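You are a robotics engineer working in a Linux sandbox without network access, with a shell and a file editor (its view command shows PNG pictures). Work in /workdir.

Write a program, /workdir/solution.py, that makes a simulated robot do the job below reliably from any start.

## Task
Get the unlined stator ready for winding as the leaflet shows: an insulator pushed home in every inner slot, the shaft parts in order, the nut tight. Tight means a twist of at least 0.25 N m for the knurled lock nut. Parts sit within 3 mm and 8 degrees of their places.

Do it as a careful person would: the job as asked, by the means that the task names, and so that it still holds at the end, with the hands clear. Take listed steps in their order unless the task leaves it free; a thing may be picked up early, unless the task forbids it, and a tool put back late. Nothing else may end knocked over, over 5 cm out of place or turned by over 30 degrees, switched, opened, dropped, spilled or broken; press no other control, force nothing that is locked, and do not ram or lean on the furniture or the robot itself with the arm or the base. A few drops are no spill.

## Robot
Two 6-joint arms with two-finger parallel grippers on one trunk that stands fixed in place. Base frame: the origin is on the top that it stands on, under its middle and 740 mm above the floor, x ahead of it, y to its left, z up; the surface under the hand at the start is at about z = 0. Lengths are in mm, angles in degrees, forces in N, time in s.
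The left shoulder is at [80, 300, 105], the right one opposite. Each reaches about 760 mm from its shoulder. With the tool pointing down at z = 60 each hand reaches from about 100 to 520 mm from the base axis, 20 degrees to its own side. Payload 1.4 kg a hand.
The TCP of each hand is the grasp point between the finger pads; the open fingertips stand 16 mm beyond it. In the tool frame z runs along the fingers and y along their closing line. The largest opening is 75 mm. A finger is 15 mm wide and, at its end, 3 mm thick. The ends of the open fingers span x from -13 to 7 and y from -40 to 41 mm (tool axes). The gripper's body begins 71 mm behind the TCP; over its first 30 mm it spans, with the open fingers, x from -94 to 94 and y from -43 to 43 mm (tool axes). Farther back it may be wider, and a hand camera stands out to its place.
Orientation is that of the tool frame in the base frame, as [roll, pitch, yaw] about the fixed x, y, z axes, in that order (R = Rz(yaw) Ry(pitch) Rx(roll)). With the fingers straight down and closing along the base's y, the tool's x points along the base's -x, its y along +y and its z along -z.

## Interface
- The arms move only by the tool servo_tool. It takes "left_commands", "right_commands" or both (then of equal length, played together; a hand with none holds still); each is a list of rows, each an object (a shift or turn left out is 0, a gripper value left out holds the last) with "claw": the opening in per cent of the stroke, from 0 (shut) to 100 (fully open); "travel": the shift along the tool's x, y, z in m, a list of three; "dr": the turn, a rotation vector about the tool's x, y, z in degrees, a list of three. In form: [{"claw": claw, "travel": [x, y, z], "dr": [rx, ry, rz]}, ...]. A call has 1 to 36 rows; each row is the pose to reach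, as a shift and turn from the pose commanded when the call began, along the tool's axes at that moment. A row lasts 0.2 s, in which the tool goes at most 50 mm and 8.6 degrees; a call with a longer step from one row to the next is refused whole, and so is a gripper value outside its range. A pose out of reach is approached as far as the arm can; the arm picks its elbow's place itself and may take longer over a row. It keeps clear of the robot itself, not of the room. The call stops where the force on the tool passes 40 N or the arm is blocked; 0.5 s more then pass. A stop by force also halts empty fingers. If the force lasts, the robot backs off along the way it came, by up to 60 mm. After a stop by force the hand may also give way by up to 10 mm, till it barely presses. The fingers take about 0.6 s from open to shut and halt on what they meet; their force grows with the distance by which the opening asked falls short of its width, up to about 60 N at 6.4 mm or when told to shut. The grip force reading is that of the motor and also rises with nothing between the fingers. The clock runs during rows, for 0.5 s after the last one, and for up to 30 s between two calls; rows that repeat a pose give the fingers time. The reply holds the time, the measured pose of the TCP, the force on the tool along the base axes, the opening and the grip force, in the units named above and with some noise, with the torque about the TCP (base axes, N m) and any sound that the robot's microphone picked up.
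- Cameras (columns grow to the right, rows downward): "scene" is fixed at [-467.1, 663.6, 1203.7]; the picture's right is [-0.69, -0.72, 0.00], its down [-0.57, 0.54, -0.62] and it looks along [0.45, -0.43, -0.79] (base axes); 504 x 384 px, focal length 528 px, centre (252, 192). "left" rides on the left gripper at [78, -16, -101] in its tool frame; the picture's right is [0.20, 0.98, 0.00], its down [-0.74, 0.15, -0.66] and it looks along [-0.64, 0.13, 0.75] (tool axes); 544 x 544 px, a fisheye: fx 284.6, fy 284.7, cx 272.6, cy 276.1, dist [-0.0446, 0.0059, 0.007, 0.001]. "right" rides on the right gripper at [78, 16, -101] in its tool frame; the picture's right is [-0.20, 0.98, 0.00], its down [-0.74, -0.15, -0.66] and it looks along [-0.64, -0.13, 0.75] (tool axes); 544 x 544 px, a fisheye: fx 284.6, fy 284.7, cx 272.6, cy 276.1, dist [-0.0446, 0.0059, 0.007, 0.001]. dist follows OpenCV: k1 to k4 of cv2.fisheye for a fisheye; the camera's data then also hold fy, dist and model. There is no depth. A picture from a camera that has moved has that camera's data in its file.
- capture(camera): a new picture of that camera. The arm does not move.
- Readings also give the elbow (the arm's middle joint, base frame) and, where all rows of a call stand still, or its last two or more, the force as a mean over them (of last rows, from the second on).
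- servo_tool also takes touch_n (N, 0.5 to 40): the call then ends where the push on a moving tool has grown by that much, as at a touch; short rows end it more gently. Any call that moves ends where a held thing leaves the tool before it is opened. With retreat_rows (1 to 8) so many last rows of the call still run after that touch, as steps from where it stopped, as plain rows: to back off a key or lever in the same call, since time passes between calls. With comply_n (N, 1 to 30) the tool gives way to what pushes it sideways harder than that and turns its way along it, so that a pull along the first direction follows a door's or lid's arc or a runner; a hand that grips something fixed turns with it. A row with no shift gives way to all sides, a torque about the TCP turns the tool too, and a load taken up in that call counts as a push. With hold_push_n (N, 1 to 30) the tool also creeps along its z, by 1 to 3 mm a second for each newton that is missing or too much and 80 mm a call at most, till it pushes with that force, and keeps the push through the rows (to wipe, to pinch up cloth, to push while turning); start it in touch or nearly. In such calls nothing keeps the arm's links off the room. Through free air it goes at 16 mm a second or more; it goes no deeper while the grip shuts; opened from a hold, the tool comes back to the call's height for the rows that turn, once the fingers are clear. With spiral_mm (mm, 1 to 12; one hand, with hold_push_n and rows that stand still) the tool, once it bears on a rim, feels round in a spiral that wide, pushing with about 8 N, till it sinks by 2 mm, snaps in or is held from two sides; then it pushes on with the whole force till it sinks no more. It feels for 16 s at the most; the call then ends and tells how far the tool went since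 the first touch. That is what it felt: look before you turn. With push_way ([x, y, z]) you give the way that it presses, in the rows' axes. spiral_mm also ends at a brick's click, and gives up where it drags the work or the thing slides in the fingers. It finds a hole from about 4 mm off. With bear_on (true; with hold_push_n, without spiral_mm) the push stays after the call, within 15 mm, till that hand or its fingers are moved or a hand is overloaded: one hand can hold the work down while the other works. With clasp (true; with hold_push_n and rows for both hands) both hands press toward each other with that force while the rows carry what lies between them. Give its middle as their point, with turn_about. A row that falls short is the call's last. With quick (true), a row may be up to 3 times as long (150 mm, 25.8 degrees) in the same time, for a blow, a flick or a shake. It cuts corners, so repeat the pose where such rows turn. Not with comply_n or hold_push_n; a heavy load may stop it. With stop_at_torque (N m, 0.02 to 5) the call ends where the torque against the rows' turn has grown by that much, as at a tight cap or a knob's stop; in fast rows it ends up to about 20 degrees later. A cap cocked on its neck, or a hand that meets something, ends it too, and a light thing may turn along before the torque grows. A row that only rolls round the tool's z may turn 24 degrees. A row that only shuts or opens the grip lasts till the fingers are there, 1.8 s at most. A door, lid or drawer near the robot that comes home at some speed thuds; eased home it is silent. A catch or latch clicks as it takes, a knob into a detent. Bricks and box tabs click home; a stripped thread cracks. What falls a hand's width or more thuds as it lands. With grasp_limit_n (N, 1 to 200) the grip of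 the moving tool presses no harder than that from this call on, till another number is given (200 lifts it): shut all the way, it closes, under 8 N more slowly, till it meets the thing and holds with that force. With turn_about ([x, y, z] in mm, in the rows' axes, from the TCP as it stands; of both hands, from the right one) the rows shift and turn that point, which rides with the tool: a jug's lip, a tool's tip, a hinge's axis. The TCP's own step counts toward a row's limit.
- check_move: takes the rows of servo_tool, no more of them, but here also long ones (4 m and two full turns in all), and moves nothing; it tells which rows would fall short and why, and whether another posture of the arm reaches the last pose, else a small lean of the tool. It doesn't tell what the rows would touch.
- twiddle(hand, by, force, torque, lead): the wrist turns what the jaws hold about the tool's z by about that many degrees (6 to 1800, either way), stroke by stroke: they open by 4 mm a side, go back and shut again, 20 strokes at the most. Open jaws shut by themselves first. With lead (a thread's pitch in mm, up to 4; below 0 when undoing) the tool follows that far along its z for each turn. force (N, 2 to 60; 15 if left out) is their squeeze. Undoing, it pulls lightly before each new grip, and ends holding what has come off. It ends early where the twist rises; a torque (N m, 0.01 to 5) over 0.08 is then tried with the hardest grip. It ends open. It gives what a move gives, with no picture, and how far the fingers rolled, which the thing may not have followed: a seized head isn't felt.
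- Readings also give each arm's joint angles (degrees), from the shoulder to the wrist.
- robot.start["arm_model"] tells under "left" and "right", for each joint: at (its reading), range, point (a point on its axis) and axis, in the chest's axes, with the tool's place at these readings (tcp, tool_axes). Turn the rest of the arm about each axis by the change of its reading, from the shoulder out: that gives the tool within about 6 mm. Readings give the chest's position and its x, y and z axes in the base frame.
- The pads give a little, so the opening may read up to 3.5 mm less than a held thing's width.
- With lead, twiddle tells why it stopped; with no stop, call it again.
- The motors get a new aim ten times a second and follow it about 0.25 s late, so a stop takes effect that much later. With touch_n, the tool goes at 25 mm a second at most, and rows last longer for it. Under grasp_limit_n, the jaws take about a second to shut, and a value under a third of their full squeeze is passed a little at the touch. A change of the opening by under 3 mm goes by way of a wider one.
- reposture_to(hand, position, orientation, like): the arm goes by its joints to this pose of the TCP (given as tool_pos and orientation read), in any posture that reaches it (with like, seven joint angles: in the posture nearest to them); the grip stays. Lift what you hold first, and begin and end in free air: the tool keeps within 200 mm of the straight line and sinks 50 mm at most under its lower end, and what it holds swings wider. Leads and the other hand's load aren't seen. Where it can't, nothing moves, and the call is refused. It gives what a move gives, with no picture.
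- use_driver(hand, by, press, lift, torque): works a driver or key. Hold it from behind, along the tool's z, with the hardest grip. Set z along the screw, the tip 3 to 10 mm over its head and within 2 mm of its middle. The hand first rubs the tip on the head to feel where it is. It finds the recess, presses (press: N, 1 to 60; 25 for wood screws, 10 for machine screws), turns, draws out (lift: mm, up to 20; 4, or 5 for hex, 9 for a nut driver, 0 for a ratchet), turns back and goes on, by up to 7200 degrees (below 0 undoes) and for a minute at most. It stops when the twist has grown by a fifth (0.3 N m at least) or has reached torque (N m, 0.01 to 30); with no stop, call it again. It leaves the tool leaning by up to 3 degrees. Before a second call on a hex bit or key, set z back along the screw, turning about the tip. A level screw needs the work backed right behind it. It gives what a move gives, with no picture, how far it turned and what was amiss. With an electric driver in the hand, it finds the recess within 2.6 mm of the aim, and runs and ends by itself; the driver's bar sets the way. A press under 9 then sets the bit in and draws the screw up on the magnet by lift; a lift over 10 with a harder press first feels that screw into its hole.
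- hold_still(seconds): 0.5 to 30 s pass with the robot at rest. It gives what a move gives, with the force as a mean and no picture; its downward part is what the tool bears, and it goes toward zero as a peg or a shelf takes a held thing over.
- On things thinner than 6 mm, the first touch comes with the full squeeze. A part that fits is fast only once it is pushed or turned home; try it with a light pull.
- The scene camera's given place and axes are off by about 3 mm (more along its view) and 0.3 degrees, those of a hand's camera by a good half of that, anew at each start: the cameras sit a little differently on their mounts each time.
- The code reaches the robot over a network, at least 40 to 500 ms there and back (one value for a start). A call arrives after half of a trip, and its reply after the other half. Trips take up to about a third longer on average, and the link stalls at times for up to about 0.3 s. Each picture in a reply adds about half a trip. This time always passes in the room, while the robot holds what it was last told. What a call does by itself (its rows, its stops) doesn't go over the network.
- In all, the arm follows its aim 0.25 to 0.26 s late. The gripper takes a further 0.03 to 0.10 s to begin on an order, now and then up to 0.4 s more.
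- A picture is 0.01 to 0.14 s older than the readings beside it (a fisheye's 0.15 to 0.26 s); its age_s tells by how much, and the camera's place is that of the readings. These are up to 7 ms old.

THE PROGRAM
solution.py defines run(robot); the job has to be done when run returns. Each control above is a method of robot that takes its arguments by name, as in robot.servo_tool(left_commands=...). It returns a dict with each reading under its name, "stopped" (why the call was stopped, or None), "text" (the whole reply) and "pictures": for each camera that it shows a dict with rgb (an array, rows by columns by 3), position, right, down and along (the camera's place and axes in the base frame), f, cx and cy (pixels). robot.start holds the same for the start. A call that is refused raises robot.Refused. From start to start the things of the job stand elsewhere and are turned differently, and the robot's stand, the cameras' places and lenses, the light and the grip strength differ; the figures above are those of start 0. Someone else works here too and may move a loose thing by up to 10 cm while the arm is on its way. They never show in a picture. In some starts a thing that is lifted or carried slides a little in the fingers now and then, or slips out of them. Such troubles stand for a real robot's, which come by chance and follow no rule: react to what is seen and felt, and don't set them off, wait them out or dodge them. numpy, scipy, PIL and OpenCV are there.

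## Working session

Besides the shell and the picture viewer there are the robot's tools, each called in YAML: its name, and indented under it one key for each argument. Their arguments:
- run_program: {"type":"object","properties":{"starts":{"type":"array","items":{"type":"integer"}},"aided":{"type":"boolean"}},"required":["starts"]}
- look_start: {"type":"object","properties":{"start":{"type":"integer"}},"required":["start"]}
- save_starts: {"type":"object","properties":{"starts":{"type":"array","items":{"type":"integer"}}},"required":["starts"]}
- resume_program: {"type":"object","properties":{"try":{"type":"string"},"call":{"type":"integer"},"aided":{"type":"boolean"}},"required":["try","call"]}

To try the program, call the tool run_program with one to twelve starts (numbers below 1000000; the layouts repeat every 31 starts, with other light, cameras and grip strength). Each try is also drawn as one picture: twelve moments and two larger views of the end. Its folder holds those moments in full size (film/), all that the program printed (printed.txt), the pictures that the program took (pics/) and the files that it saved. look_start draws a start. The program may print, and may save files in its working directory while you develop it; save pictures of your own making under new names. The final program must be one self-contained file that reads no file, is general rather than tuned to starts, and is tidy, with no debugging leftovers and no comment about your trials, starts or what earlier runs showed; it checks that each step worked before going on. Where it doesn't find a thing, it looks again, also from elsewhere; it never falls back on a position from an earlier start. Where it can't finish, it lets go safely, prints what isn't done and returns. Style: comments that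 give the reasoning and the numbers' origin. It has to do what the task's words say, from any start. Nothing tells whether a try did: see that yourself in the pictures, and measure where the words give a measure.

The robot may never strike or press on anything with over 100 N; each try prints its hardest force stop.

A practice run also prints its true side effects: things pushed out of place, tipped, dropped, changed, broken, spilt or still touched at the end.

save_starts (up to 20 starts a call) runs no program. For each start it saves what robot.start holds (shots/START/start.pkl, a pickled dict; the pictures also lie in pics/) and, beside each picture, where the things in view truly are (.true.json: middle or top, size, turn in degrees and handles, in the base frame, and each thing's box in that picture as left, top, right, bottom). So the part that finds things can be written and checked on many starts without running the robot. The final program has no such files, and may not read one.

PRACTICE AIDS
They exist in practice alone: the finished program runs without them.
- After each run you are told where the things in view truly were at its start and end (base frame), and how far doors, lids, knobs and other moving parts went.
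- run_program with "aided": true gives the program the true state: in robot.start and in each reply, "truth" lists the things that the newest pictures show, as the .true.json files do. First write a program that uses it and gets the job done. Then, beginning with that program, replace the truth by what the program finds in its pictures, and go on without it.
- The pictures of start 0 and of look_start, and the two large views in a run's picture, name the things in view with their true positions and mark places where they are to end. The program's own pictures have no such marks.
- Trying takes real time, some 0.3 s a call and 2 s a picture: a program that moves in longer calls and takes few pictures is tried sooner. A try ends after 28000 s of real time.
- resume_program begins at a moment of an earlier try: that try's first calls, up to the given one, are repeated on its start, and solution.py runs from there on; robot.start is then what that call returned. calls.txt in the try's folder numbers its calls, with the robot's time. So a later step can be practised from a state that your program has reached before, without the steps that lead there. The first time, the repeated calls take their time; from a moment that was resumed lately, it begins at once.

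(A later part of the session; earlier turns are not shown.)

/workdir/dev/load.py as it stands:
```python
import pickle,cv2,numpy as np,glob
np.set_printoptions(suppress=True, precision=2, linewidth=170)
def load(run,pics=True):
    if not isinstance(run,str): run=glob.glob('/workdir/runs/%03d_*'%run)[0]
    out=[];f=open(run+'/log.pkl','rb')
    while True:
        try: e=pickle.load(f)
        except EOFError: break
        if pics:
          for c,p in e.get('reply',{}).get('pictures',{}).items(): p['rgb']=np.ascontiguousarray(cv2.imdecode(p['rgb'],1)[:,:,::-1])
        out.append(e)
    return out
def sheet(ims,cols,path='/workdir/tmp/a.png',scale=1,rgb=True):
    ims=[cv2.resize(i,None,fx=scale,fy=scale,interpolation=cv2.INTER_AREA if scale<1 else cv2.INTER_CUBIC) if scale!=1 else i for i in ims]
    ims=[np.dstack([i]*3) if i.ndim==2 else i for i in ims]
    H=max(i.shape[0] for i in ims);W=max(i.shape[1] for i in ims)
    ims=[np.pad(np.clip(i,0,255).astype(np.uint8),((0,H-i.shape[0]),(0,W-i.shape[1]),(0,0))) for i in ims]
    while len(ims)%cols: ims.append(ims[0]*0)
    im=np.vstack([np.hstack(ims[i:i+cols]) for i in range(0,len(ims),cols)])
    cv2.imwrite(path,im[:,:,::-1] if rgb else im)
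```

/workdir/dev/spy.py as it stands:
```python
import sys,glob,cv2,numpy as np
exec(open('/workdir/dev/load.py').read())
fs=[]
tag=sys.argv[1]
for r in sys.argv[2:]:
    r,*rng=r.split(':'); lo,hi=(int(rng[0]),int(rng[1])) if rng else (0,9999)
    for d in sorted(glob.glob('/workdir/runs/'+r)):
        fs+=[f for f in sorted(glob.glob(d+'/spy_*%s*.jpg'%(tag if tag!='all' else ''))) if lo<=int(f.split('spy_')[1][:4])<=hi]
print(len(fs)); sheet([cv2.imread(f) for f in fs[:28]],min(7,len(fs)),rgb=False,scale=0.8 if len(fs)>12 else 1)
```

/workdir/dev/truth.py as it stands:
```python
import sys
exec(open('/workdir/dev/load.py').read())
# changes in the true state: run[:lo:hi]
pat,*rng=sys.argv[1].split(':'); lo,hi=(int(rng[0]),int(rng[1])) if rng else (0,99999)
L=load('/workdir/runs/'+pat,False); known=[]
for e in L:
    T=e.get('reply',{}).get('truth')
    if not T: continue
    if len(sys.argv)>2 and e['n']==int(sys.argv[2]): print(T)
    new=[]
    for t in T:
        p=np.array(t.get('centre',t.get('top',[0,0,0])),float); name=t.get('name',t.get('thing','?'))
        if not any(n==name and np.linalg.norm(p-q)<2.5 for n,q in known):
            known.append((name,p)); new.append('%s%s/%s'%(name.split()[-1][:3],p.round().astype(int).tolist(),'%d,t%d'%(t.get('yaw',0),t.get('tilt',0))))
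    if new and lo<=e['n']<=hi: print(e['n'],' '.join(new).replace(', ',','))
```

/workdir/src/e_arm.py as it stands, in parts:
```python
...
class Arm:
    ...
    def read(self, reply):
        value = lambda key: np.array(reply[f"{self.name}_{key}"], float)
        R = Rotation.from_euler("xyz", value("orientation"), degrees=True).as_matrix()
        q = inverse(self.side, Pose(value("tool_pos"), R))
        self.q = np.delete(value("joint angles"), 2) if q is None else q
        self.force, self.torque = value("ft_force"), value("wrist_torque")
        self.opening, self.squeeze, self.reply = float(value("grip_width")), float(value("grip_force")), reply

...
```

```bash
cd /workdir; python3 dev/steps.py '028_start57:380:1000' '028_start33:440:1000' '028_start46:230:700'; python3 dev/truth.py 028_start57:400:1000; python3 dev/truth.py 028_start33:440:1000; cat tmp/p6.py
```

```text
== 028_start57
385 t611 ins [168,6,16] R y180 l11>7 m83 w-0.7 h60(-1.2,0.6,-0.0|2) u-5.5 P-1.1
412 t654 ins [310,208,16] L y0 l24>2 m84 w+3.1 found !jaws didn't close on ins!
436 t701 ins [310,208,16] L y-13 l24>2 m84 w+3.8 found !jaws didn't close on ins!
458 t740 ins [262,-441,16] R y-90 l33>9 m87 w-1.4 h91(-0.7,1.4,0.1|3) u-3.0 wig8.9 P-0.9
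490 t794 ins [308,210,16] L y0 l33>2 m83 w+2.8 found !jaws didn't close on ins!
514 t844 ins [308,210,16] L y0 l12>2 m84 !something is in left hand'!
524 t860 ins [307,210,16] L y-13 l33>2 m84 !something is in left hand'!
534 t876 ins [306,211,16] L y0 l24>2 m84 w+3.7 found !jaws didn't close on ins!
556 t916 ins [309,209,16] L y180 l34>2 m70 w+3.7 found !jaws didn't close on ins!
578 t954 ins [306,210,16] L y-13 l24>2 m84 w+3.8 found !jaws didn't close on ins!
596 t985 ins [308,209,16] L y0 l33>2 m83 w+3.6 found !jaws didn't close on ins!
615 t1018 ins [309,207,16] L y0 l12>2 m84 w+3.1 found !jaws didn't close on ins!
634 t1050 ins [310,206,16] L y-13 l33>2 m85 w+3.2 found !jaws didn't close on ins!
653 t1079 ins [310,206,16] L y0 l24>2 m85 w-1.1 h64(-1.2,-0.3,-0.1|1) u-7.7 P-3.3
678 t1116 ins [186,229,16] L y-90 l0>bench[140, 90] m85 w-1.3 h39(0.3,-0.3,-0.2|-1) put[-0.9, -0.6, -0.7]
695 t1151 ins [135,91,16] R y13 l12>10 m88 w-0.5 h67(-0.5,-0.4,-0.4|-1) u-5.5 P-1.0 !no ins is within reach!
CAP ['line 1 of the slots', 'push the insulators home', 'put on the red hub guard', 'put on the brass spacer', 'put on the green index plate', 'put on
== 028_start33
455 t750 ins [137,312,16] L y45 l24>bench[356, 250] m87 !left arm stopped: stopped !
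465 t769 ins [137,312,16] L y45 l24>bench[356, 250] m6
468 t774 ins [137,312,16] L y45 l24>bench[356, 250] m5 w-20.1 !jaws didn't close on ins! INSP !no ins is within reach!
END ['line 1 of the slots', 'push the insulators home', 'put on the red hub guard', 'put on the brass spacer', 'put on the green index plate', 'put on
== 028_start46
240 t371 ins [275,357,16] L y0 l12>2 m82 w-0.9 h76(-0.2,-0.0,-0.4|-2) u-2.6 wig2.6 wig2.6 !ins didn't go into slot 2! h75(-0.5,-0.0,-0.2|-0) u-6.1 P-2.0
276 t430 ins [317,389,16] L y180 l18>5 m78 w-0.4 INSP !stator didn't show where i! h54(-1.4,0.2,0.5|2) u-5.4 P-1.7
318 t487 ins [178,-162,16] L y180 l18>4 m71 w-0.7 h49(-0.3,0.1,-0.8|2) u-5.3 P-2.2
346 t530 ins [388,169,16] L y180 l18>3 m81 w-0.4 h55(-1.2,0.1,0.4|2) u-5.7 P-2.4
370 t567 ins [230,-227,28] R y0 l12>11 m75 w-0.6 h55(0.6,-0.1,-0.0|-2) u-8.5 P-1.6
396 t608 ins [353,-190,16] R y0 l24>6 m86 w-0.9 h72(-0.6,0.1,-0.1|-0) u-5.0 P-2.4
421 t650 ins [207,-334,16] R y-13 l12>12 m72 w-1.0 h53(-1.6,0.2,-0.4|1) u-2.6 wig3.0 wig3.0 !ins didn't go into slot 12! h45(2.2,0.1,0.0|-5) u-3.5 wig8.5 P-2.3
458 t712 ins [284,-248,16] R y180 l18>10 m58 w-0.7 h63(-0.6,-0.1,0.4|0) u-1.5 wig1.6 wig1.6 !ins didn't go into slot 10! h64(0.2,-0.1,-0.4|0) u-1.5 wig1.8 wig1.5 !ins didn't go into slot 10! h65(0.3,0.1,-0.3|0) u-4.3 wig8.5 P-1.4
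511 t795 ins [394,46,16] L y180 l5>7 m53 w-0.5 h67(-0.5,-0.4,-0.0|1) u-7.4 P-2.8 INSP INSP !no ins is to be seen! INSP INSP P-1.3 INSP P-1.2 INSP
699 t1054 gua [302,198,6] L y0 l20>None m99 w-1.4 h79(-0.2,-0.1,0.3|2) u-6.2
405 ins[241,-120,88]/-168,t3
416 ins[294,207,57]/65,t16
419 ins[292,208,18]/64,t17
424 ins[294,210,17]/45,t4
426 ins[291,210,30]/49,t7
428 ins[322,178,103]/-92,t21
431 ins[315,249,93]/-29,t38
434 ins[251,247,79]/64,t42
436 ins[252,250,97]/65,t41
438 ins[293,217,49]/44,t7
441 ins[290,216,16]/41,t7
442 ins[292,219,16]/41,t6
447 ins[289,221,16]/36,t1
448 ins[287,221,28]/36,t1
450 ins[320,180,96]/-96,t25
456 ins[248,249,76]/62,t43
458 ins[250,253,93]/63,t42
460 ins[162,534,179]/51,t40
468 ins[264,-440,36]/113,t0
470 ins[266,-152,177]/-115,t1
473 ins[266,-152,133]/-115,t0
476 ins[264,-154,99]/-115,t11
478 ins[262,-152,98]/-114,t11
481 ins[265,-151,93]/-115,t3
482 ins[267,-67,73]/113,t0 ins[241,-97,73]/164,t0 ins[263,-150,87]/-116,t3
484 ins[264,-150,73]/-119,t0
494 ins[287,214,51]/58,t10
497 ins[285,211,17]/58,t8
498 ins[307,211,16]/61,t0
499 ins[285,214,16]/56,t1
502 ins[292,212,16]/47,t0
503 ins[288,214,16]/50,t3
504 ins[288,214,30]/50,t3
506 ins[320,180,99]/-100,t33
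509 ins[316,253,93]/-35,t50
512 ins[251,252,81]/66,t52
514 ins[254,255,98]/68,t52
516 ins[293,225,47]/55,t23
519 ins[293,223,18]/53,t30
522 ins[289,226,18]/54,t42
524 ins[292,225,33]/58,t53
526 ins[299,229,50]/45,t35
529 ins[295,229,18]/48,t35
530 ins[293,227,18]/50,t37
532 ins[291,229,18]/53,t42
534 ins[295,228,33]/51,t44
536 ins[298,233,51]/65,t55
540 ins[296,229,15]/78,t63
541 ins[298,232,15]/81,t65
544 ins[301,230,14]/46,t70
546 ins[299,232,30]/61,t71
548 ins[320,163,112]/-173,t91
551 ins[328,246,111]/161,t112
554 ins[253,263,93]/-164,t107
556 ins[256,265,112]/-163,t108
558 ins[322,194,62]/57,t104
561 ins[322,192,69]/62,t127
563 ins[319,194,24]/61,t128
564 ins[319,193,28]/62,t128
566 ins[316,194,30]/80,t128
568 ins[321,192,48]/74,t128
570 ins[322,163,114]/-174,t92
573 ins[329,245,115]/172,t112
576 ins[252,263,96]/-158,t107
578 ins[253,264,118]/-159,t107
580 ins[302,234,58]/47,t71
583 ins[301,234,14]/48,t71
584 ins[304,232,14]/26,t71
586 ins[302,234,34]/49,t71
588 ins[316,165,109]/-175,t92
598 ins[298,229,55]/64,t62
607 ins[317,160,109]/167,t99
620 ins[301,232,16]/-58,t90
622 ins[306,231,17]/-24,t89
626 ins[322,158,115]/171,t98
629 ins[331,242,113]/168,t119
634 ins[256,264,118]/-148,t113
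636 ins[308,231,54]/39,t68
639 ins[306,229,14]/35,t70
642 ins[310,206,16]/60,t0
643 ins[305,232,30]/21,t76
645 ins[272,227,16]/-146,t180
661 ins[311,206,36]/60,t1
663 ins[306,-68,175]/67,t2
666 ins[304,-68,129]/67,t1
669 ins[308,-65,99]/65,t12
670 ins[308,-67,96]/65,t12
672 ins[306,-69,88]/65,t1
674 ins[306,-69,73]/64,t0
686 ins[187,230,38]/134,t1
688 ins[130,93,60]/-30,t1
691 ins[134,93,25]/-30,t1
692 ins[134,94,16]/-30,t1
705 ins[137,96,34]/-30,t0
707 ins[286,-155,176]/-90,t3
710 ins[286,-155,130]/-90,t0
713 ins[284,-158,98]/-92,t10
715 ins[283,-155,90]/-91,t0
716 ins[283,-156,84]/-91,t0
717 ins[284,-155,73]/-92,t0
442 ins[323,-38,132]/-38,t4
445 ins[322,-40,97]/-37,t12
446 ins[324,-40,100]/-37,t12
447 ins[321,-38,88]/-37,t0
448 ins[321,-38,85]/-37,t0
449 ins[321,-38,73]/-37,t0
463 ins[110,277,6]/121,t86
import sys
exec(open('tmp/p1.py').read().split("if __name__")[0])
def from_state(path):
    st=pickle.load(open(path,'rb')); arms=[]
    for n,v in st['arms'].items():
        a=Arm.__new__(Arm); a.name=n; a.side=1 if n=='left' else -1; a.model=ArmModel(a.side,v[0]); a.barred=[]; a.way=np.zeros(6); a.claw=0; a.opening=0; a.q=PARK.copy(); arms.append(a)
    sc=Scene(Pose(*st['stator'])); sh=MAP.shape[:2]
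    sc.things=[Thing(_ALL[i],Pose(*p),f) for i,p,f,n in st['things']]
    sc.lined,sc.stack,sc.racks,sc.boards=set(st['lined']),[_ALL[i] for i in st['stack']],[Pose(*r) for r in st['racks']],st['boards']
    sc.clear,sc.behind=(np.unpackbits(st[k])[:sh[0]*sh[1]].reshape(sh)>0 for k in ('clear','behind'))
    return arms,sc
def first_state(run): return min(glob.glob(run+'/state_*.pkl'),key=lambda f:int(f.split('_')[-1][:-4]))
if __name__=='__main__':
  runs=[r for r in sorted(glob.glob('runs/'+sys.argv[1])) if glob.glob(r+'/state_*')]
  for run in runs[int(sys.argv[2])::2]:
    print(run[-7:]); dry(*from_state(first_state(run)))
```

```bash
cd /workdir; python3 dev/steps.py '028_start57:0:412'; python3 dev/truth.py 028_start57:250:420; python3 dev/spy.py pick '028_start57:400:700'
```

```text
== 028_start57
120 t122 ins [140,156,16] L y-13 l24>7 m83 w-0.2 h73(0.5,0.1,0.1|0) u-4.8 P-6.1 INSP
157 t240 ins [188,53,16] R y0 l0>4 m84 w-1.0 h76(1.0,-0.4,-0.0|-2) u-7.2 P-1.3
181 t280 ins [274,-380,16] R y0 l0>5 m77 w-0.9 h80(0.4,-0.5,-0.6|-3) u-6.7 P-1.1
207 t325 ins [239,107,28] R y0 l5>0 m76 w-0.6 h52(-1.2,-0.7,-0.4|2) u-6.2 P-1.0
231 t363 ins [302,113,16] R y0 l0>11 m86 w-0.6 h58(1.4,-0.7,0.2|-2) u-5.2 P-0.7
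259 t415 ins [392,-35,16] R y0 l8>3 m83 w-0.7 h75(0.8,-0.4,-0.4|-3) u-7.8 P-1.3
283 t453 ins [232,-343,28] R y0 l0>12 m64 w-1.1 h64(0.9,-0.4,-0.2|-2) u-6.8 P-1.1
306 t488 ins [232,-275,28] R y0 l0>13 m63 w-0.9 h56(0.5,-0.8,-0.4|-2) u-5.0 P-1.2
331 t523 ins [232,-309,28] R y0 l0>1 m58 w-0.9 h71(-0.1,-1.1,-0.3|-1) u-3.9 wig9.8 P-1.0
359 t569 ins [344,-397,16] R y180 l8>6 m76 w-0.5 h33(-0.8,0.2,0.2|1) u-6.0 P-0.7
385 t611 ins [168,6,16] R y180 l11>7 m83 w-0.7 h60(-1.2,0.6,-0.0|2) u-5.5 P-1.1
412 t654 ins [310,208,16] L y0 l24>2 m84 w+3.1 found !jaws didn't close on ins!
251 ins[305,-153,99]/-67,t9
253 ins[305,-151,89]/-67,t3
254 ins[305,-152,85]/-67,t2
255 ins[304,-151,73]/-65,t0
268 ins[393,-33,35]/-2,t0
270 ins[285,-66,173]/89,t2
273 ins[284,-65,130]/89,t0
276 ins[286,-62,99]/88,t8
277 ins[286,-64,87]/89,t2
278 ins[285,-64,83]/88,t1
279 ins[285,-64,73]/90,t0
290 ins[235,-343,53]/0,t1
292 ins[325,-138,173]/-39,t7
295 ins[322,-140,129]/-39,t1
298 ins[324,-140,99]/-39,t9
300 ins[321,-138,89]/-39,t2
301 ins[321,-139,83]/-39,t2
302 ins[321,-139,73]/-38,t0
314 ins[233,-310,28]/0,t0
315 ins[234,-276,52]/3,t2
317 ins[333,-121,174]/-12,t10
320 ins[331,-122,131]/-12,t2
323 ins[332,-120,101]/-11,t10
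325 ins[330,-120,91]/-11,t1
326 ins[330,-120,84]/-11,t1
327 ins[330,-120,73]/-13,t0
341 ins[234,-311,53]/-1,t1
343 ins[322,-75,175]/41,t10
346 ins[318,-81,131]/41,t0
349 ins[321,-78,101]/42,t10
351 ins[321,-81,91]/42,t0
353 ins[321,-81,86]/41,t0
355 ins[321,-81,73]/39,t0
367 ins[344,-397,37]/160,t0
369 ins[242,-98,174]/166,t3
372 ins[239,-98,130]/166,t0
375 ins[238,-99,98]/166,t12
377 ins[241,-100,89]/166,t2
378 ins[240,-100,86]/166,t1
379 ins[240,-100,73]/167,t0
392 ins[168,7,37]/-59,t0
394 ins[241,-119,175]/-168,t1
405 ins[241,-120,88]/-168,t3
416 ins[294,207,57]/65,t16
419 ins[292,208,18]/64,t17
15
```

View /workdir/tmp/a.png

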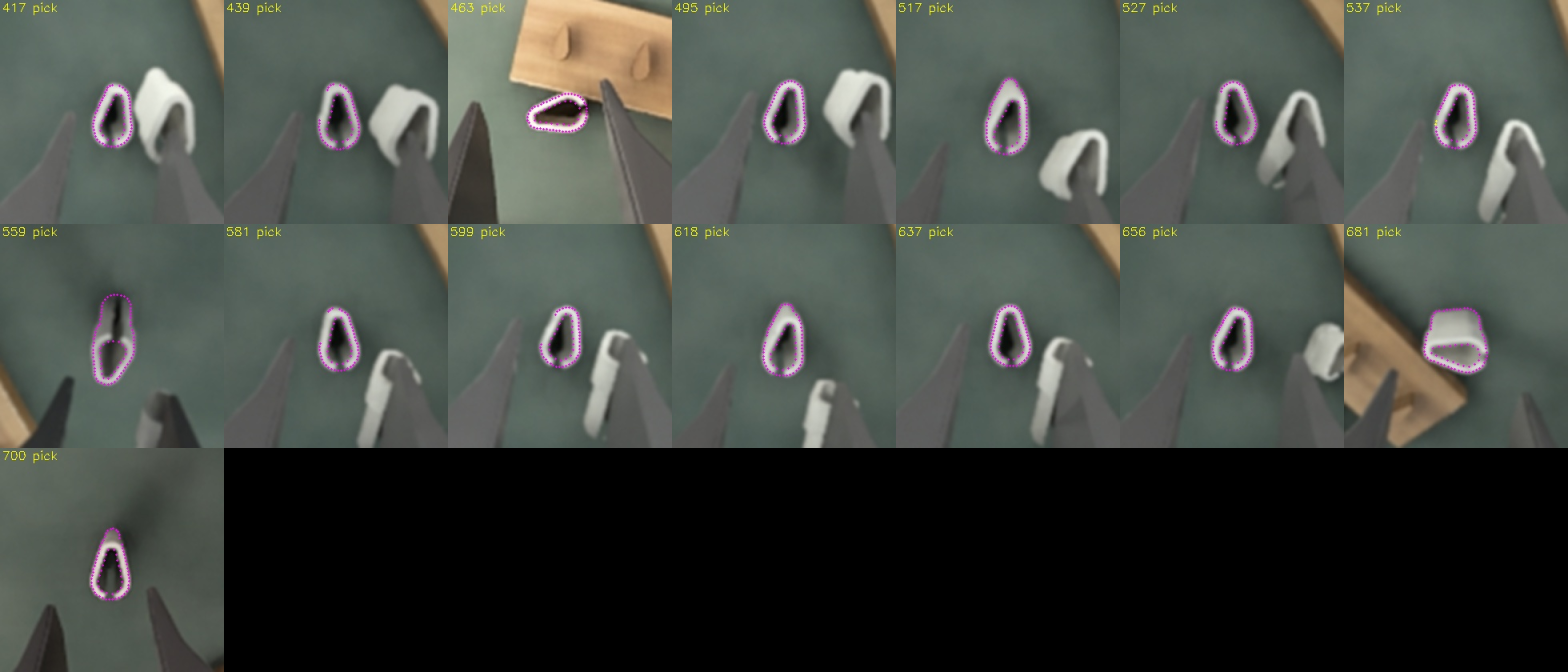

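```bash
cd /workdir; sed -n 1,32p runs/028_start57/printed.txt | cut -c1-170; python3 dev/truth.py 028_start57:120:160; grep -h pushed runs/028_*/printed.txt runs/027_*/printed.txt | python3 -c "
import sys,re,numpy as np
A=np.array([[float(x) for x in re.findall(r'-?\d+\.?\d*',l)] for l in sys.stdin])
print(len(A)); 
for a in A[(A[:,-1]<-2.9)|(A[:,-1]>0)]: print(a)
print(np.percentile(A[:,1:],[1,5,50,95,99],axis=0).round(1))
"
```

```text
wall 06:24:33
    120 sightings [6, 11] stator [ 286.4 -110.3    0. ]
STEP n=120 t=122 insulator [140.2 155.6  16. ] up left yaw -13 lean 24 -> 7
    123 match 0.83
    123 close look True [-0.4  1.2  0.   0.   0.  -3.2]
    125 settle 1.01 [-0.1  0.1 -0.2  0.  -0.1  0. ] [0. 0. 0. 0. 0. 0.]
    126 width 14.6 14.79
    130 lock 13 [-0.5  0.2 -0.3]
    133 lock 12 [0.7 0.8 0.2]
    133 in hand 0.73 [0.5 0.1 0.1 0.1 0.2 0. ]
    135 settle 3.85 [ 0.1 -0.6  0.3 -0.3  0.1 -0.1] [-0.  0. -0.  0. -0.  0.]
    136 settle 1.4 [-0.1 -0.4  0.4 -0.5 -0.  -0.3] [ 0.  -0.4  0.1 -0.2  0.1 -0. ]
    137 settle 0.89 [-0.   0.3 -0.3  0.1  0.2  0.3] [-0.  -0.6  0.4 -0.5  0.  -0.2]
    138 upright [ 0.1  0.8 -4.8  0.  -0.5 -0.3]
    139 down [  0.8   1.4 -11.4   0.2  -0.5  -0.2]
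    143 pushed [ 3.4 -3.6 -6.1] 5.79 left -6.1
    157 inspect 3 [[-0.1  0.1 -0. ]
 [-0.2  0.2 -0. ]
 [-0.4  0.2  0. ]]
    157 cuffs [[ 1.8  2.3  0.8  1.3  1.7  1.7  1.5  0.9  1.3  0.6  1.2  1.9  2.3  1.6]
 [ 6.   6.  -1.  -1.  14.   6.5  4.  -0.5 15.  15.5 15.5 13.  14.5 15.5]]
STEP n=157 t=240 insulator [187.6  53.1  16. ] up right yaw 0 lean 0 -> 4
    160 match 0.84
    160 close look True [-0.6 -0.5  0.   0.   0.   0.2]
    162 settle 3.34 [-0.3  0.7 -0.5  0.1 -0.   0.1] [0. 0. 0. 0. 0. 0.]
    163 settle 0.79 [ 0.1 -0.3  0.3 -0.3  0.   0.2] [-0.2  0.4 -0.3  0.  -0.   0. ]
    164 width 13.8 14.8
    168 lock 14 [-0.1 -0.1  0.1]
    171 lock 13 [ 0.1 -0.1  0.2]
    171 in hand 0.76 [ 1.  -0.4 -0.   0.  -2.2  0. ]
    173 settle 2.68 [ 0.2 -0.4  0.  -0.2 -0.3 -0. ] [-0.1  0.4 -0.2 -0.  -0.   0.1]
    174 settle 0.62 [-0.1 -0.3  0.3 -0.3  0.1 -0. ] [-0.   0.1 -0.2 -0.1 -0.2  0.1]
127 ins[140,157,38]/-58,t1
129 ins[238,-120,178]/-167,t4
132 ins[239,-119,131]/-167,t1
135 ins[237,-119,96]/-167,t12
137 ins[236,-119,100]/-167,t12
138 ins[241,-120,91]/-168,t1
139 ins[240,-120,85]/-167,t1
140 ins[240,-120,73]/-167,t0
144 ins[241,-123,95]/-168,t5
146 ins[206,503,187]/67,t26
148 ins[193,508,185]/75,t26
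333
[ 2.84e+02  1.00e+00  5.00e-01 -2.90e+00  1.80e-01 -2.93e+00]
[ 4.86e+02 -3.00e-01 -1.40e+00 -3.00e+00  5.73e+00 -2.94e+00]
[459.     2.6    2.9   -2.9    5.77  -2.92]
[143.     3.4   -3.6   -6.1    5.79  -6.1 ]
[ 6.77e+02  2.70e+00  3.00e-01 -3.30e+00  5.98e+00 -3.28e+00]
[297.     0.7   -1.6   -3.     6.11  -3.02]
[406.     0.6   -1.5   -3.1    5.62  -3.1 ]
[448.     2.2    2.7   -3.2    5.88  -3.19]
[ 5.06e+02  2.70e+00  1.70e+00 -3.70e+00  3.60e-01 -3.65e+00]
[ 1.94e+02  2.00e+00  1.20e+00 -3.00e+00  5.00e-02 -2.96e+00]
[ 2.43e+02  1.00e-01  1.40e+00 -3.00e+00  5.98e+00 -3.01e+00]
[266.    -0.4    0.8   -3.     5.99  -3.  ]
[294.     1.7   -1.8   -3.    11.75  -2.99]
[392.     0.     0.7   -4.     6.17  -4.04]
[319.    -0.7   -1.9   -3.     0.44  -3.04]
[458.    -0.    -2.2   -3.1   11.61  -3.06]
[ 2.18e+02 -3.00e-01 -1.20e+00  9.00e-01  2.00e-01  9.00e-01]
[418.   -13.4    5.8    6.    12.04   6.  ]
[5.83e+02 4.30e+00 6.30e+00 5.00e-01 6.01e+00 4.90e-01]
[[-1.6 -2.8 -3.3  0.  -3.3]
 [-0.8 -1.8 -2.9  0.1 -2.9]
 [ 0.7  0.1 -1.7  0.4 -1.8]
 [ 2.6  1.9 -0.7 11.9 -0.7]
 [ 3.5  3.3 -0.1 12.  -0.1]]
```

```bash
cd /workdir; python3 dev/steps.py '028_start59:440:1000' | cut -c1-150; cat > tmp/v1.py <<'E'
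import sys
exec(open('/workdir/dev/load.py').read())
ims=[]
for a in sys.argv[1:]:
    r,n=a.split(':'); L=load(glob.glob('/workdir/runs/'+r)[0],False)
    e=[e for e in L if e['n']==int(n) and e.get('reply',{}).get('pictures')][0]
    for c,p in e['reply']['pictures'].items(): ims.append(cv2.imdecode(p['rgb'],1))
sheet(ims,min(3,len(ims)),rgb=False)
E
python3 tmp/v1.py 028_start59:499 028_start59:506 028_start59:511 028_start33:460 028_start33:468 028_start33:471
```

```text
== 028_start59
458 t705 ins [156,147,16] L y0 l8>9 m74 w-0.8 h39(-1.9,-0.4,-0.6|2) u-6.4 P-2.4 INSP
493 t756 gua [47,164,6] L y0 l33>None !left hand has no clear way!
493 t756 gua [47,164,6] L y0 l24>None
493 t756 gua [47,164,6] L y0 l33>None
493 t756 gua [47,164,6] L y0 l24>None
493 t756 gua [47,164,6] L y0 l33>None
493 t756 gua [47,164,6] L y0 l24>None
493 t756 gua [47,164,6] L y0 l0>bench[128, -112] !left arm would come too ne!
494 t756 gua [47,164,6] L y0 l4>bench[128, -112]
495 t756 gua [47,164,6] L y0 l6>bench[128, -112]
496 t756 gua [47,164,6] L y0 l12>bench[176, -76] m102 !left arm would come too ne!
501 t795 gua [46,165,6] L y0 l8>bench[128, -112]
503 t802 gua [46,165,6] L y0 l8>bench[128, -112] m101 !left arm would come too ne!
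508 t814 gua [47,164,6] L y0 l4>bench[128, -112] m101 !left arm would come too ne!
CAP ['put on the red hub guard', 'put on the brass spacer', 'put on the green index plate', 'put on the black collar', 'put on the lock nut', 'tighten
```

View /workdir/tmp/a.png

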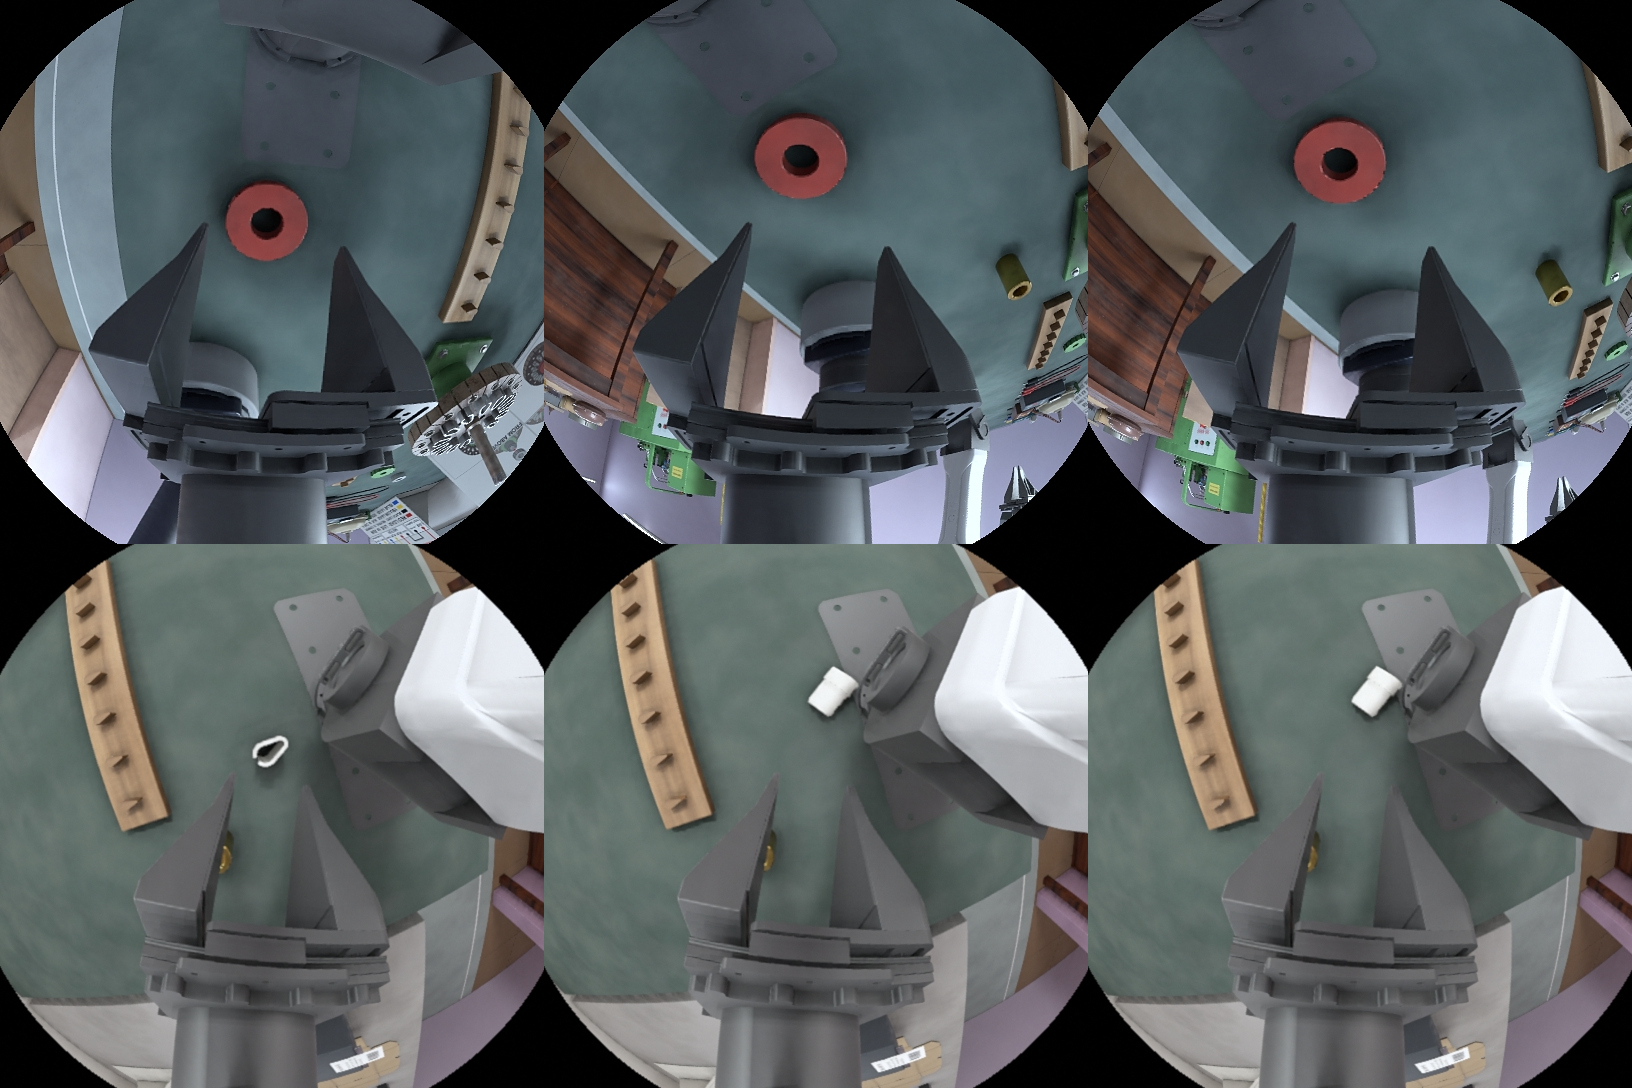

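```bash
cd /workdir; ls runs/*/probe.pkl; ls -t tmp/*.py | head -40 | tr '\n' ' '; ls dev; grep -l probe tmp/*.py dev/*.py; python3 - <<'E'
import pickle,glob
for f in glob.glob('runs/*/probe.pkl'):
    d=pickle.load(open(f,'rb')); print(f,type(d),len(d)); x=d[0]; print(type(x),[ (type(y).__name__, getattr(y,'shape',None) or (len(y) if hasattr(y,'__len__') else y)) for y in x])
E
```

```text
runs/023_start0/probe.pkl
runs/025_start0/probe.pkl
tmp/v1.py tmp/st2.py tmp/st1.py tmp/e10.py tmp/ih.py tmp/q2.py tmp/e9.py tmp/p7.py tmp/e8.py tmp/e7.py tmp/e6.py tmp/lift.py tmp/s53.py tmp/sv2.py tmp/e5.py tmp/e4.py tmp/s47.py tmp/sv.py tmp/e3.py tmp/p1.py tmp/e2.py tmp/mc1.py tmp/e1.py tmp/pr4.py tmp/q1.py tmp/g1.py tmp/sum1.py tmp/p6.py tmp/p5.py tmp/pr3.py tmp/pr2.py tmp/pr1.py tmp/mv.py tmp/z2.py tmp/z1.py tmp/oor2.py tmp/oor.py tmp/edit.py tmp/c3.py tmp/c2.py base0.py
base1.py
common.py
exp1.py
exp10.py
exp11.py
exp2.py
exp3.py
exp4.py
exp5.py
exp6.py
exp7.py
exp8.py
exp9.py
hooks.py
inhand.py
job.py
load.py
off.py
r1.py
r2.py
r3.py
resume.json
spy.py
steps.py
truth.py
vis0.py
tmp/c1.py
tmp/c2.py
tmp/pr1.py
tmp/pr2.py
tmp/pr3.py
tmp/pr4.py
dev/exp10.py
dev/exp11.py
runs/023_start0/probe.pkl <class 'list'> 300
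<class 'tuple'> [('int', 20), ('int', 25), ('int', 0), ('int', -36), ('list', 36), ('list', 36), ('str', 273)]
runs/025_start0/probe.pkl <class 'tuple'> 2
<class 'list'> [('tuple', 4), ('tuple', 4), ('tuple', 4), ('tuple', 4), ('tuple', 4), ('tuple', 4), ('tuple', 4), ('tuple', 4), ('tuple', 4), ('tuple', 4), ('tuple', 4), ('tuple', 4), ('tuple', 4), ('tuple', 4), ('tuple', 4), ('tuple', 4), ('tuple', 4), ('tuple', 4), ('tuple', 4), ('tuple', 4), ('tuple', 4), ('tuple', 4), ('tuple', 4), ('tuple', 4), ('tuple', 4), ('tuple', 4), ('tuple', 4), ('tuple', 4), ('tuple', 4), ('tuple', 4), ('tuple', 4), ('tuple', 4), ('tuple', 4), ('tuple', 4), ('tuple', 4), ('tuple', 4), ('tuple', 4), ('tuple', 4), ('tuple', 4), ('tuple', 4), ('tuple', 4), ('tuple', 4), ('tuple', 4), ('tuple', 4), ('tuple', 4), ('tuple', 4), ('tuple', 4), ('tuple', 4), ('tuple', 4), ('tuple', 4), ('tuple', 4), ('tuple', 4), ('tuple', 4), ('tuple', 4), ('tuple', 4), ('tuple', 4), ('tuple', 4), ('tuple', 4), ('tuple', 4), ('tuple', 4), ('tuple', 4), ('tuple', 4), ('tuple', 4), ('tuple', 4), ('tuple', 4), ('tuple', 4), ('tuple', 4), ('tuple', 4), ('tuple', 4), ('tuple', 4), ('tuple', 4), ('tuple', 4), ('tuple', 4), ('tuple', 4), ('tuple', 4), ('tuple', 4), ('tuple', 4), ('tuple', 4), ('tuple', 4), ('tuple', 4), ('tuple', 4), ('tuple', 4), ('tuple', 4), ('tuple', 4), ('tuple', 4), ('tuple', 4), ('tuple', 4), ('tuple', 4), ('tuple', 4), ('tuple', 4), ('tuple', 4), ('tuple', 4), ('tuple', 4), ('tuple', 4), ('tuple', 4), ('tuple', 4), ('tuple', 4), ('tuple', 4), ('tuple', 4), ('tuple', 4), ('tuple', 4), ('tuple', 4), ('tuple', 4), ('tuple', 4), ('tuple', 4), ('tuple', 4), ('tuple', 4), ('tuple', 4), ('tuple', 4), ('tuple', 4), ('tuple', 4), ('tuple', 4), ('tuple', 4), ('tuple', 4), ('tuple', 4), ('tuple', 4), ('tuple',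 4), ('tuple', 4), ('tuple', 4), ('tuple', 4), ('tuple', 4), ('tuple', 4), ('tuple', 4), ('tuple', 4), ('tuple', 4), ('tuple', 4), ('tuple', 4), ('tuple', 4), ('tuple', 4), ('tuple', 4), ('tuple', 4), ('tuple', 4), ('tuple', 4), ('tuple', 4), ('tuple', 4), ('tuple', 4), ('tuple', 4), ('tuple', 4), ('tuple', 4), ('tuple', 4), ('tuple', 4), ('tuple', 4), ('tuple', 4), ('tuple', 4), ('tuple', 4), ('tuple', 4), ('tuple', 4), ('tuple', 4), ('tuple', 4), ('tuple', 4), ('tuple', 4), ('tuple', 4), ('tuple', 4), ('tuple', 4), ('tuple', 4), ('tuple', 4), ('tuple', 4), ('tuple', 4), ('tuple', 4), ('tuple', 4), ('tuple', 4), ('tuple', 4), ('tuple', 4), ('tuple', 4), ('tuple', 4), ('tuple', 4), ('tuple', 4), ('tuple', 4), ('tuple', 4), ('tuple', 4), ('tuple', 4), ('tuple', 4), ('tuple', 4), ('tuple', 4), ('tuple', 4), ('tuple', 4), ('tuple', 4), ('tuple', 4), ('tuple', 4), ('tuple', 4), ('tuple', 4), ('tuple', 4), ('tuple', 4), ('tuple', 4), ('tuple', 4), ('tuple', 4), ('tuple', 4), ('tuple', 4), ('tuple', 4), ('tuple', 4), ('tuple', 4), ('tuple', 4), ('tuple', 4), ('tuple', 4), ('tuple', 4), ('tuple', 4), ('tuple', 4), ('tuple', 4), ('tuple', 4), ('tuple', 4), ('tuple', 4), ('tuple', 4), ('tuple', 4), ('tuple', 4), ('tuple', 4), ('tuple', 4), ('tuple', 4), ('tuple', 4), ('tuple', 4), ('tuple', 4), ('tuple', 4), ('tuple', 4), ('tuple', 4), ('tuple', 4), ('tuple', 4), ('tuple', 4), ('tuple', 4), ('tuple', 4), ('tuple', 4), ('tuple', 4), ('tuple', 4), ('tuple', 4), ('tuple', 4), ('tuple', 4), ('tuple', 4), ('tuple', 4), ('tuple', 4), ('tuple', 4), ('tuple', 4), ('tuple', 4), ('tuple', 4), ('tuple', 4), ('tuple', 4), ('tuple', 4), ('tuple', 4), ('tuple', 4), ('tuple', 4), ('tuple', 4), ('tuple', 4), ('tuple', 4), ('tuple', 4), ('tuple', 4), ('tuple', 4), ('tuple', 4), ('tuple', 4), ('tuple',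 4), ('tuple', 4), ('tuple', 4), ('tuple', 4), ('tuple', 4), ('tuple', 4), ('tuple', 4), ('tuple', 4), ('tuple', 4), ('tuple', 4), ('tuple', 4), ('tuple', 4), ('tuple', 4), ('tuple', 4), ('tuple', 4), ('tuple', 4), ('tuple', 4), ('tuple', 4), ('tuple', 4), ('tuple', 4), ('tuple', 4), ('tuple', 4), ('tuple', 4), ('tuple', 4), ('tuple', 4), ('tuple', 4), ('tuple', 4), ('tuple', 4), ('tuple', 4), ('tuple', 4), ('tuple', 4), ('tuple', 4), ('tuple', 4), ('tuple', 4), ('tuple', 4), ('tuple', 4), ('tuple', 4), ('tuple', 4), ('tuple', 4), ('tuple', 4), ('tuple', 4), ('tuple', 4), ('tuple', 4), ('tuple', 4), ('tuple', 4), ('tuple', 4), ('tuple', 4), ('tuple', 4), ('tuple', 4), ('tuple', 4), ('tuple', 4), ('tuple', 4), ('tuple', 4), ('tuple', 4), ('tuple', 4), ('tuple', 4), ('tuple', 4), ('tuple', 4), ('tuple', 4), ('tuple', 4), ('tuple', 4), ('tuple', 4), ('tuple', 4), ('tuple', 4), ('tuple', 4), ('tuple', 4), ('tuple', 4), ('tuple', 4), ('tuple', 4), ('tuple', 4), ('tuple', 4), ('tuple', 4), ('tuple', 4), ('tuple', 4), ('tuple', 4), ('tuple', 4), ('tuple', 4), ('tuple', 4), ('tuple', 4), ('tuple', 4), ('tuple', 4), ('tuple', 4), ('tuple', 4), ('tuple', 4), ('tuple', 4), ('tuple', 4), ('tuple', 4), ('tuple', 4), ('tuple', 4), ('tuple', 4), ('tuple', 4), ('tuple', 4), ('tuple', 4), ('tuple', 4), ('tuple', 4), ('tuple', 4), ('tuple', 4), ('tuple', 4), ('tuple', 4), ('tuple', 4), ('tuple', 4), ('tuple', 4), ('tuple', 4), ('tuple', 4), ('tuple', 4), ('tuple', 4), ('tuple', 4), ('tuple', 4), ('tuple', 4), ('tuple', 4), ('tuple', 4), ('tuple', 4), ('tuple', 4), ('tuple', 4), ('tuple', 4), ('tuple', 4), ('tuple', 4), ('tuple', 4), ('tuple', 4), ('tuple', 4), ('tuple', 4), ('tuple', 4), ('tuple', 4), ('tuple', 4), ('tuple', 4), ('tuple', 4), ('tuple', 4), ('tuple', 4), ('tuple', 4), ('tuple',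 4), ('tuple', 4), ('tuple', 4), ('tuple', 4), ('tuple', 4), ('tuple', 4), ('tuple', 4), ('tuple', 4), ('tuple', 4), ('tuple', 4), ('tuple', 4), ('tuple', 4), ('tuple', 4), ('tuple', 4), ('tuple', 4), ('tuple', 4), ('tuple', 4), ('tuple', 4), ('tuple', 4), ('tuple', 4), ('tuple', 4), ('tuple', 4), ('tuple', 4), ('tuple', 4), ('tuple', 4), ('tuple', 4), ('tuple', 4), ('tuple', 4), ('tuple', 4), ('tuple', 4), ('tuple', 4), ('tuple', 4), ('tuple', 4), ('tuple', 4), ('tuple', 4), ('tuple', 4), ('tuple', 4), ('tuple', 4), ('tuple', 4), ('tuple', 4), ('tuple', 4), ('tuple', 4), ('tuple', 4), ('tuple', 4), ('tuple', 4), ('tuple', 4), ('tuple', 4), ('tuple', 4), ('tuple', 4), ('tuple', 4), ('tuple', 4), ('tuple', 4), ('tuple', 4), ('tuple', 4), ('tuple', 4), ('tuple', 4), ('tuple', 4), ('tuple', 4), ('tuple', 4), ('tuple', 4), ('tuple', 4), ('tuple', 4), ('tuple', 4), ('tuple', 4), ('tuple', 4), ('tuple', 4), ('tuple', 4), ('tuple', 4), ('tuple', 4), ('tuple', 4), ('tuple', 4), ('tuple', 4), ('tuple', 4), ('tuple', 4), ('tuple', 4), ('tuple', 4), ('tuple', 4), ('tuple', 4), ('tuple', 4), ('tuple', 4), ('tuple', 4), ('tuple', 4), ('tuple', 4), ('tuple', 4), ('tuple', 4), ('tuple', 4), ('tuple', 4), ('tuple', 4), ('tuple', 4), ('tuple', 4), ('tuple', 4), ('tuple', 4), ('tuple', 4), ('tuple', 4), ('tuple', 4), ('tuple', 4), ('tuple', 4), ('tuple', 4), ('tuple', 4), ('tuple', 4), ('tuple', 4), ('tuple', 4), ('tuple', 4), ('tuple', 4), ('tuple', 4), ('tuple', 4), ('tuple', 4), ('tuple', 4), ('tuple', 4), ('tuple', 4), ('tuple', 4), ('tuple', 4), ('tuple', 4), ('tuple', 4), ('tuple', 4), ('tuple', 4), ('tuple', 4), ('tuple', 4), ('tuple', 4), ('tuple', 4), ('tuple', 4), ('tuple', 4), ('tuple', 4), ('tuple', 4), ('tuple', 4), ('tuple', 4), ('tuple', 4), ('tuple', 4), ('tuple', 4), ('tuple',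 4), ('tuple', 4), ('tuple', 4), ('tuple', 4), ('tuple', 4), ('tuple', 4), ('tuple', 4), ('tuple', 4), ('tuple', 4), ('tuple', 4), ('tuple', 4), ('tuple', 4), ('tuple', 4), ('tuple', 4), ('tuple', 4), ('tuple', 4), ('tuple', 4), ('tuple', 4), ('tuple', 4), ('tuple', 4), ('tuple', 4), ('tuple', 4), ('tuple', 4), ('tuple', 4), ('tuple', 4), ('tuple', 4), ('tuple', 4), ('tuple', 4), ('tuple', 4), ('tuple', 4), ('tuple', 4), ('tuple', 4), ('tuple', 4), ('tuple', 4), ('tuple', 4), ('tuple', 4), ('tuple', 4), ('tuple', 4), ('tuple', 4), ('tuple', 4), ('tuple', 4), ('tuple', 4), ('tuple', 4), ('tuple', 4), ('tuple', 4), ('tuple', 4), ('tuple', 4), ('tuple', 4), ('tuple', 4), ('tuple', 4), ('tuple', 4), ('tuple', 4), ('tuple', 4), ('tuple', 4), ('tuple', 4), ('tuple', 4), ('tuple', 4), ('tuple', 4), ('tuple', 4), ('tuple', 4), ('tuple', 4), ('tuple', 4), ('tuple', 4), ('tuple', 4), ('tuple', 4), ('tuple', 4), ('tuple', 4), ('tuple', 4), ('tuple', 4), ('tuple', 4), ('tuple', 4), ('tuple', 4), ('tuple', 4), ('tuple', 4), ('tuple', 4), ('tuple', 4), ('tuple', 4), ('tuple', 4), ('tuple', 4), ('tuple', 4), ('tuple', 4), ('tuple', 4), ('tuple', 4), ('tuple', 4), ('tuple', 4), ('tuple', 4), ('tuple', 4), ('tuple', 4), ('tuple', 4), ('tuple', 4), ('tuple', 4), ('tuple', 4), ('tuple', 4), ('tuple', 4), ('tuple', 4), ('tuple', 4), ('tuple', 4), ('tuple', 4), ('tuple', 4), ('tuple', 4), ('tuple', 4), ('tuple', 4), ('tuple', 4), ('tuple', 4), ('tuple', 4), ('tuple', 4), ('tuple', 4), ('tuple', 4), ('tuple', 4), ('tuple', 4), ('tuple', 4), ('tuple', 4), ('tuple', 4), ('tuple', 4), ('tuple', 4), ('tuple', 4), ('tuple', 4), ('tuple', 4), ('tuple', 4), ('tuple', 4), ('tuple', 4), ('tuple', 4), ('tuple', 4), ('tuple', 4), ('tuple', 4), ('tuple', 4), ('tuple', 4), ('tuple', 4), ('tuple', 4), ('tuple',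 4), ('tuple', 4), ('tuple', 4), ('tuple', 4), ('tuple', 4), ('tuple', 4), ('tuple', 4), ('tuple', 4), ('tuple', 4), ('tuple', 4), ('tuple', 4), ('tuple', 4), ('tuple', 4), ('tuple', 4), ('tuple', 4), ('tuple', 4), ('tuple', 4), ('tuple', 4)]
```

```bash
cd /workdir; cat dev/exp11.py tmp/pr4.py; python3 - <<'E'
import glob
exec(open('dev/load.py').read())
L=load('runs/028_start59',False)
for e in L:
    if e['call']=='check_move' and e['n'] in (494,500,507,512): print(e['n'],len(e['args']['left_commands']),e['reply']['text'][:420])
E
```

```text
import re, pickle
def log(*a): pass
def run(robot):
    rng = np.random.default_rng(1); out = []
    arms = [Arm(robot, 'left'), Arm(robot, 'right')]
    for arm in arms:
        arm.travel([raised(arm, arm.tool, h) for h in (25, 55, 85)] + [PARK])
    arm = arms[0]; arm.travel([np.r_[0, PARK[1:]]], 2)
    for opening in (28, 50):
        arm.claw = opening; arm.send([arm.command] * 4); n = 0
        origin = forward(1, arm.command).inv()
        while n < (520 if opening == 28 else 130):
            kind = rng.choice(3, p=[0.6, 0.25, 0.15])
            if kind == 0: az = rng.uniform(-95, 125); c = shoulder(1) * [1, 1, 0]; d = polar(1.0, az); rs = np.linspace(290, 70, 28)
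            elif kind == 1: az = rng.uniform(-20, 95); c = np.zeros(3); d = polar(1.0, az); rs = np.linspace(250, 60, 28)
            else: az = rng.uniform(0, 80); c = shoulder(-1) * [1, 1, 0]; d = polar(1.0, az); rs = np.linspace(330, 90, 28)
            z = rng.choice([12, 30, 40, 70, 110, 160, 210]); lean = rng.choice([-33, -24, -12, 0, 8, 18, 34, 42]); R = rot_z(rng.uniform(0, 360)) @ rot_y(-lean) @ DOWN
            Q = []
            for r in rs:
                q = inverse(1, Pose(c + r * d + z * UP - R @ PINCH, R))
                if joint_room(q) < 1:
                    if Q: break
                    continue
                Q.append(q)
            if len(Q) < 8: continue
            mid = np.r_[Q[0][0], 10, 85, 70, Q[0][4:]]
            Q = [arm.command + (mid - arm.command) * t for t in (.25, .5, .75, 1)] + [mid + (Q[0] - mid) * t for t in (.2, .4, .6, .8)] + Q
            rows = []
            for q in Q:
                step = origin * forward(1, q)
                rows.append({"travel": (step.p / 1000).tolist(), "dr": to_rotvec(step.R).tolist(), "claw": opening / 0.75})
            try: t = robot.check_move(left_commands=rows)['text']
            except robot.Refused as e: t = 'REFUSED ' + str(e)
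            out.append((opening, kind, np.array(Q), t)); n += 1
    pickle.dump((out, arms[1].q), open('probe.pkl', 'wb'))
import sys,re,collections
exec(open('dev/off.py').read())
np.set_printoptions(suppress=True, precision=0, linewidth=200)
def samples(path):
    out,qr=pickle.load(open(path,'rb')); B=[];OK=[]
    for op,kind,Q,t in out:
        m=re.search(r'\(row (\d+): ([^;]*); short by ([\d.]+) mm',t); k=int(m[1])-1 if m else len(Q)
        if k<9 or kind!=0 or t.startswith('REF'): continue
        OK+=[(op,q) for q in Q[max(8,k-5):k]]
        if m and 'meet' in m[2]:
            d=forward(1,Q[k]).apart(forward(1,Q[k-1]))[0]; B.append((op,Q[k]+(Q[k-1]-Q[k])*min(1,max(0,float(m[3])-1)/d)))
    return B,OK
def barred():
    R=[]
    for f in glob.glob('runs/027*/printed.txt'):
        for m in re.finditer(r'barred (\w+) \[(.*?)\]',open(f).read()): R.append((29,np.array(m[2].split(),float)))
    return R
def parts(op,q):
    T=chain(1,q)[0]; body=hand(1,op); F=Pose(shoulder(1),rot_z(-q[0]))
    res={}
    for name,P in (('foot',arm_foot(1)),('hous',F.out(HOUSING[:48])),('drum',F.out(HOUSING[48:])),('upper',F.out(UPPER_ARM@rot_y(q[1]).T+[20,0,0]))):
        g=np.maximum.reduceat(body.outside(T.into(P)),body.firsts,1).min(0)
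        for b,x in zip(('fing','fing','palm','wrist','cam','stalk'),g): res[name,b]=min(x,res.get((name,b),99))
    return res
if __name__=='__main__':
    B,OK=samples('runs/025_start0/probe.pkl'); G=collections.defaultdict(list)
    for op,q in B:
        r=parts(op,q); k=min(r,key=r.get); G[k].append(r[k])
    for k,v in sorted(G.items()): print(k,len(v),np.percentile(v,[0,10,50,90,100]))
    for op,q in barred():
        r=parts(op,q); k=sorted(r,key=r.get)[:2]; T=forward(1,q); print(q,[(x,round(r[x])) for x in k],Pose(shoulder(1),rot_z(-q[0])).into(T.out([[95,-16,-120]])))
494 35 left hand would fall short: row 33, 34, 35 (row 33: the arm would meet the robot's body; short by 11.0 mm and 0.0 degrees; no clear posture reaches the last pose from here; it does with the tool turned by [10.0, 11.0, 1.0] degrees about the base axes)
500 9 left hand would fall short: row 4, 5, 6, 7, 8, 9 (row 4: the arm would meet the robot's body; short by 5.0 mm and 3.0 degrees; no clear posture reaches the last pose from here; it does with the tool turned by [12.0, 9.0, 3.0] degrees about the base axes)
507 11 left hand would fall short: row 3, 4, 5, 6, 7, 8, 9, 10, 11 (row 3: the arm would meet the robot's body; short by 5.0 mm and 1.0 degrees; no clear posture reaches the last pose from here)
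512 11 left hand would fall short: row 7, 8, 9, 10, 11 (row 7: the arm would meet the robot's body; short by 5.0 mm and 0.0 degrees; no clear posture reaches the last pose from here)
```

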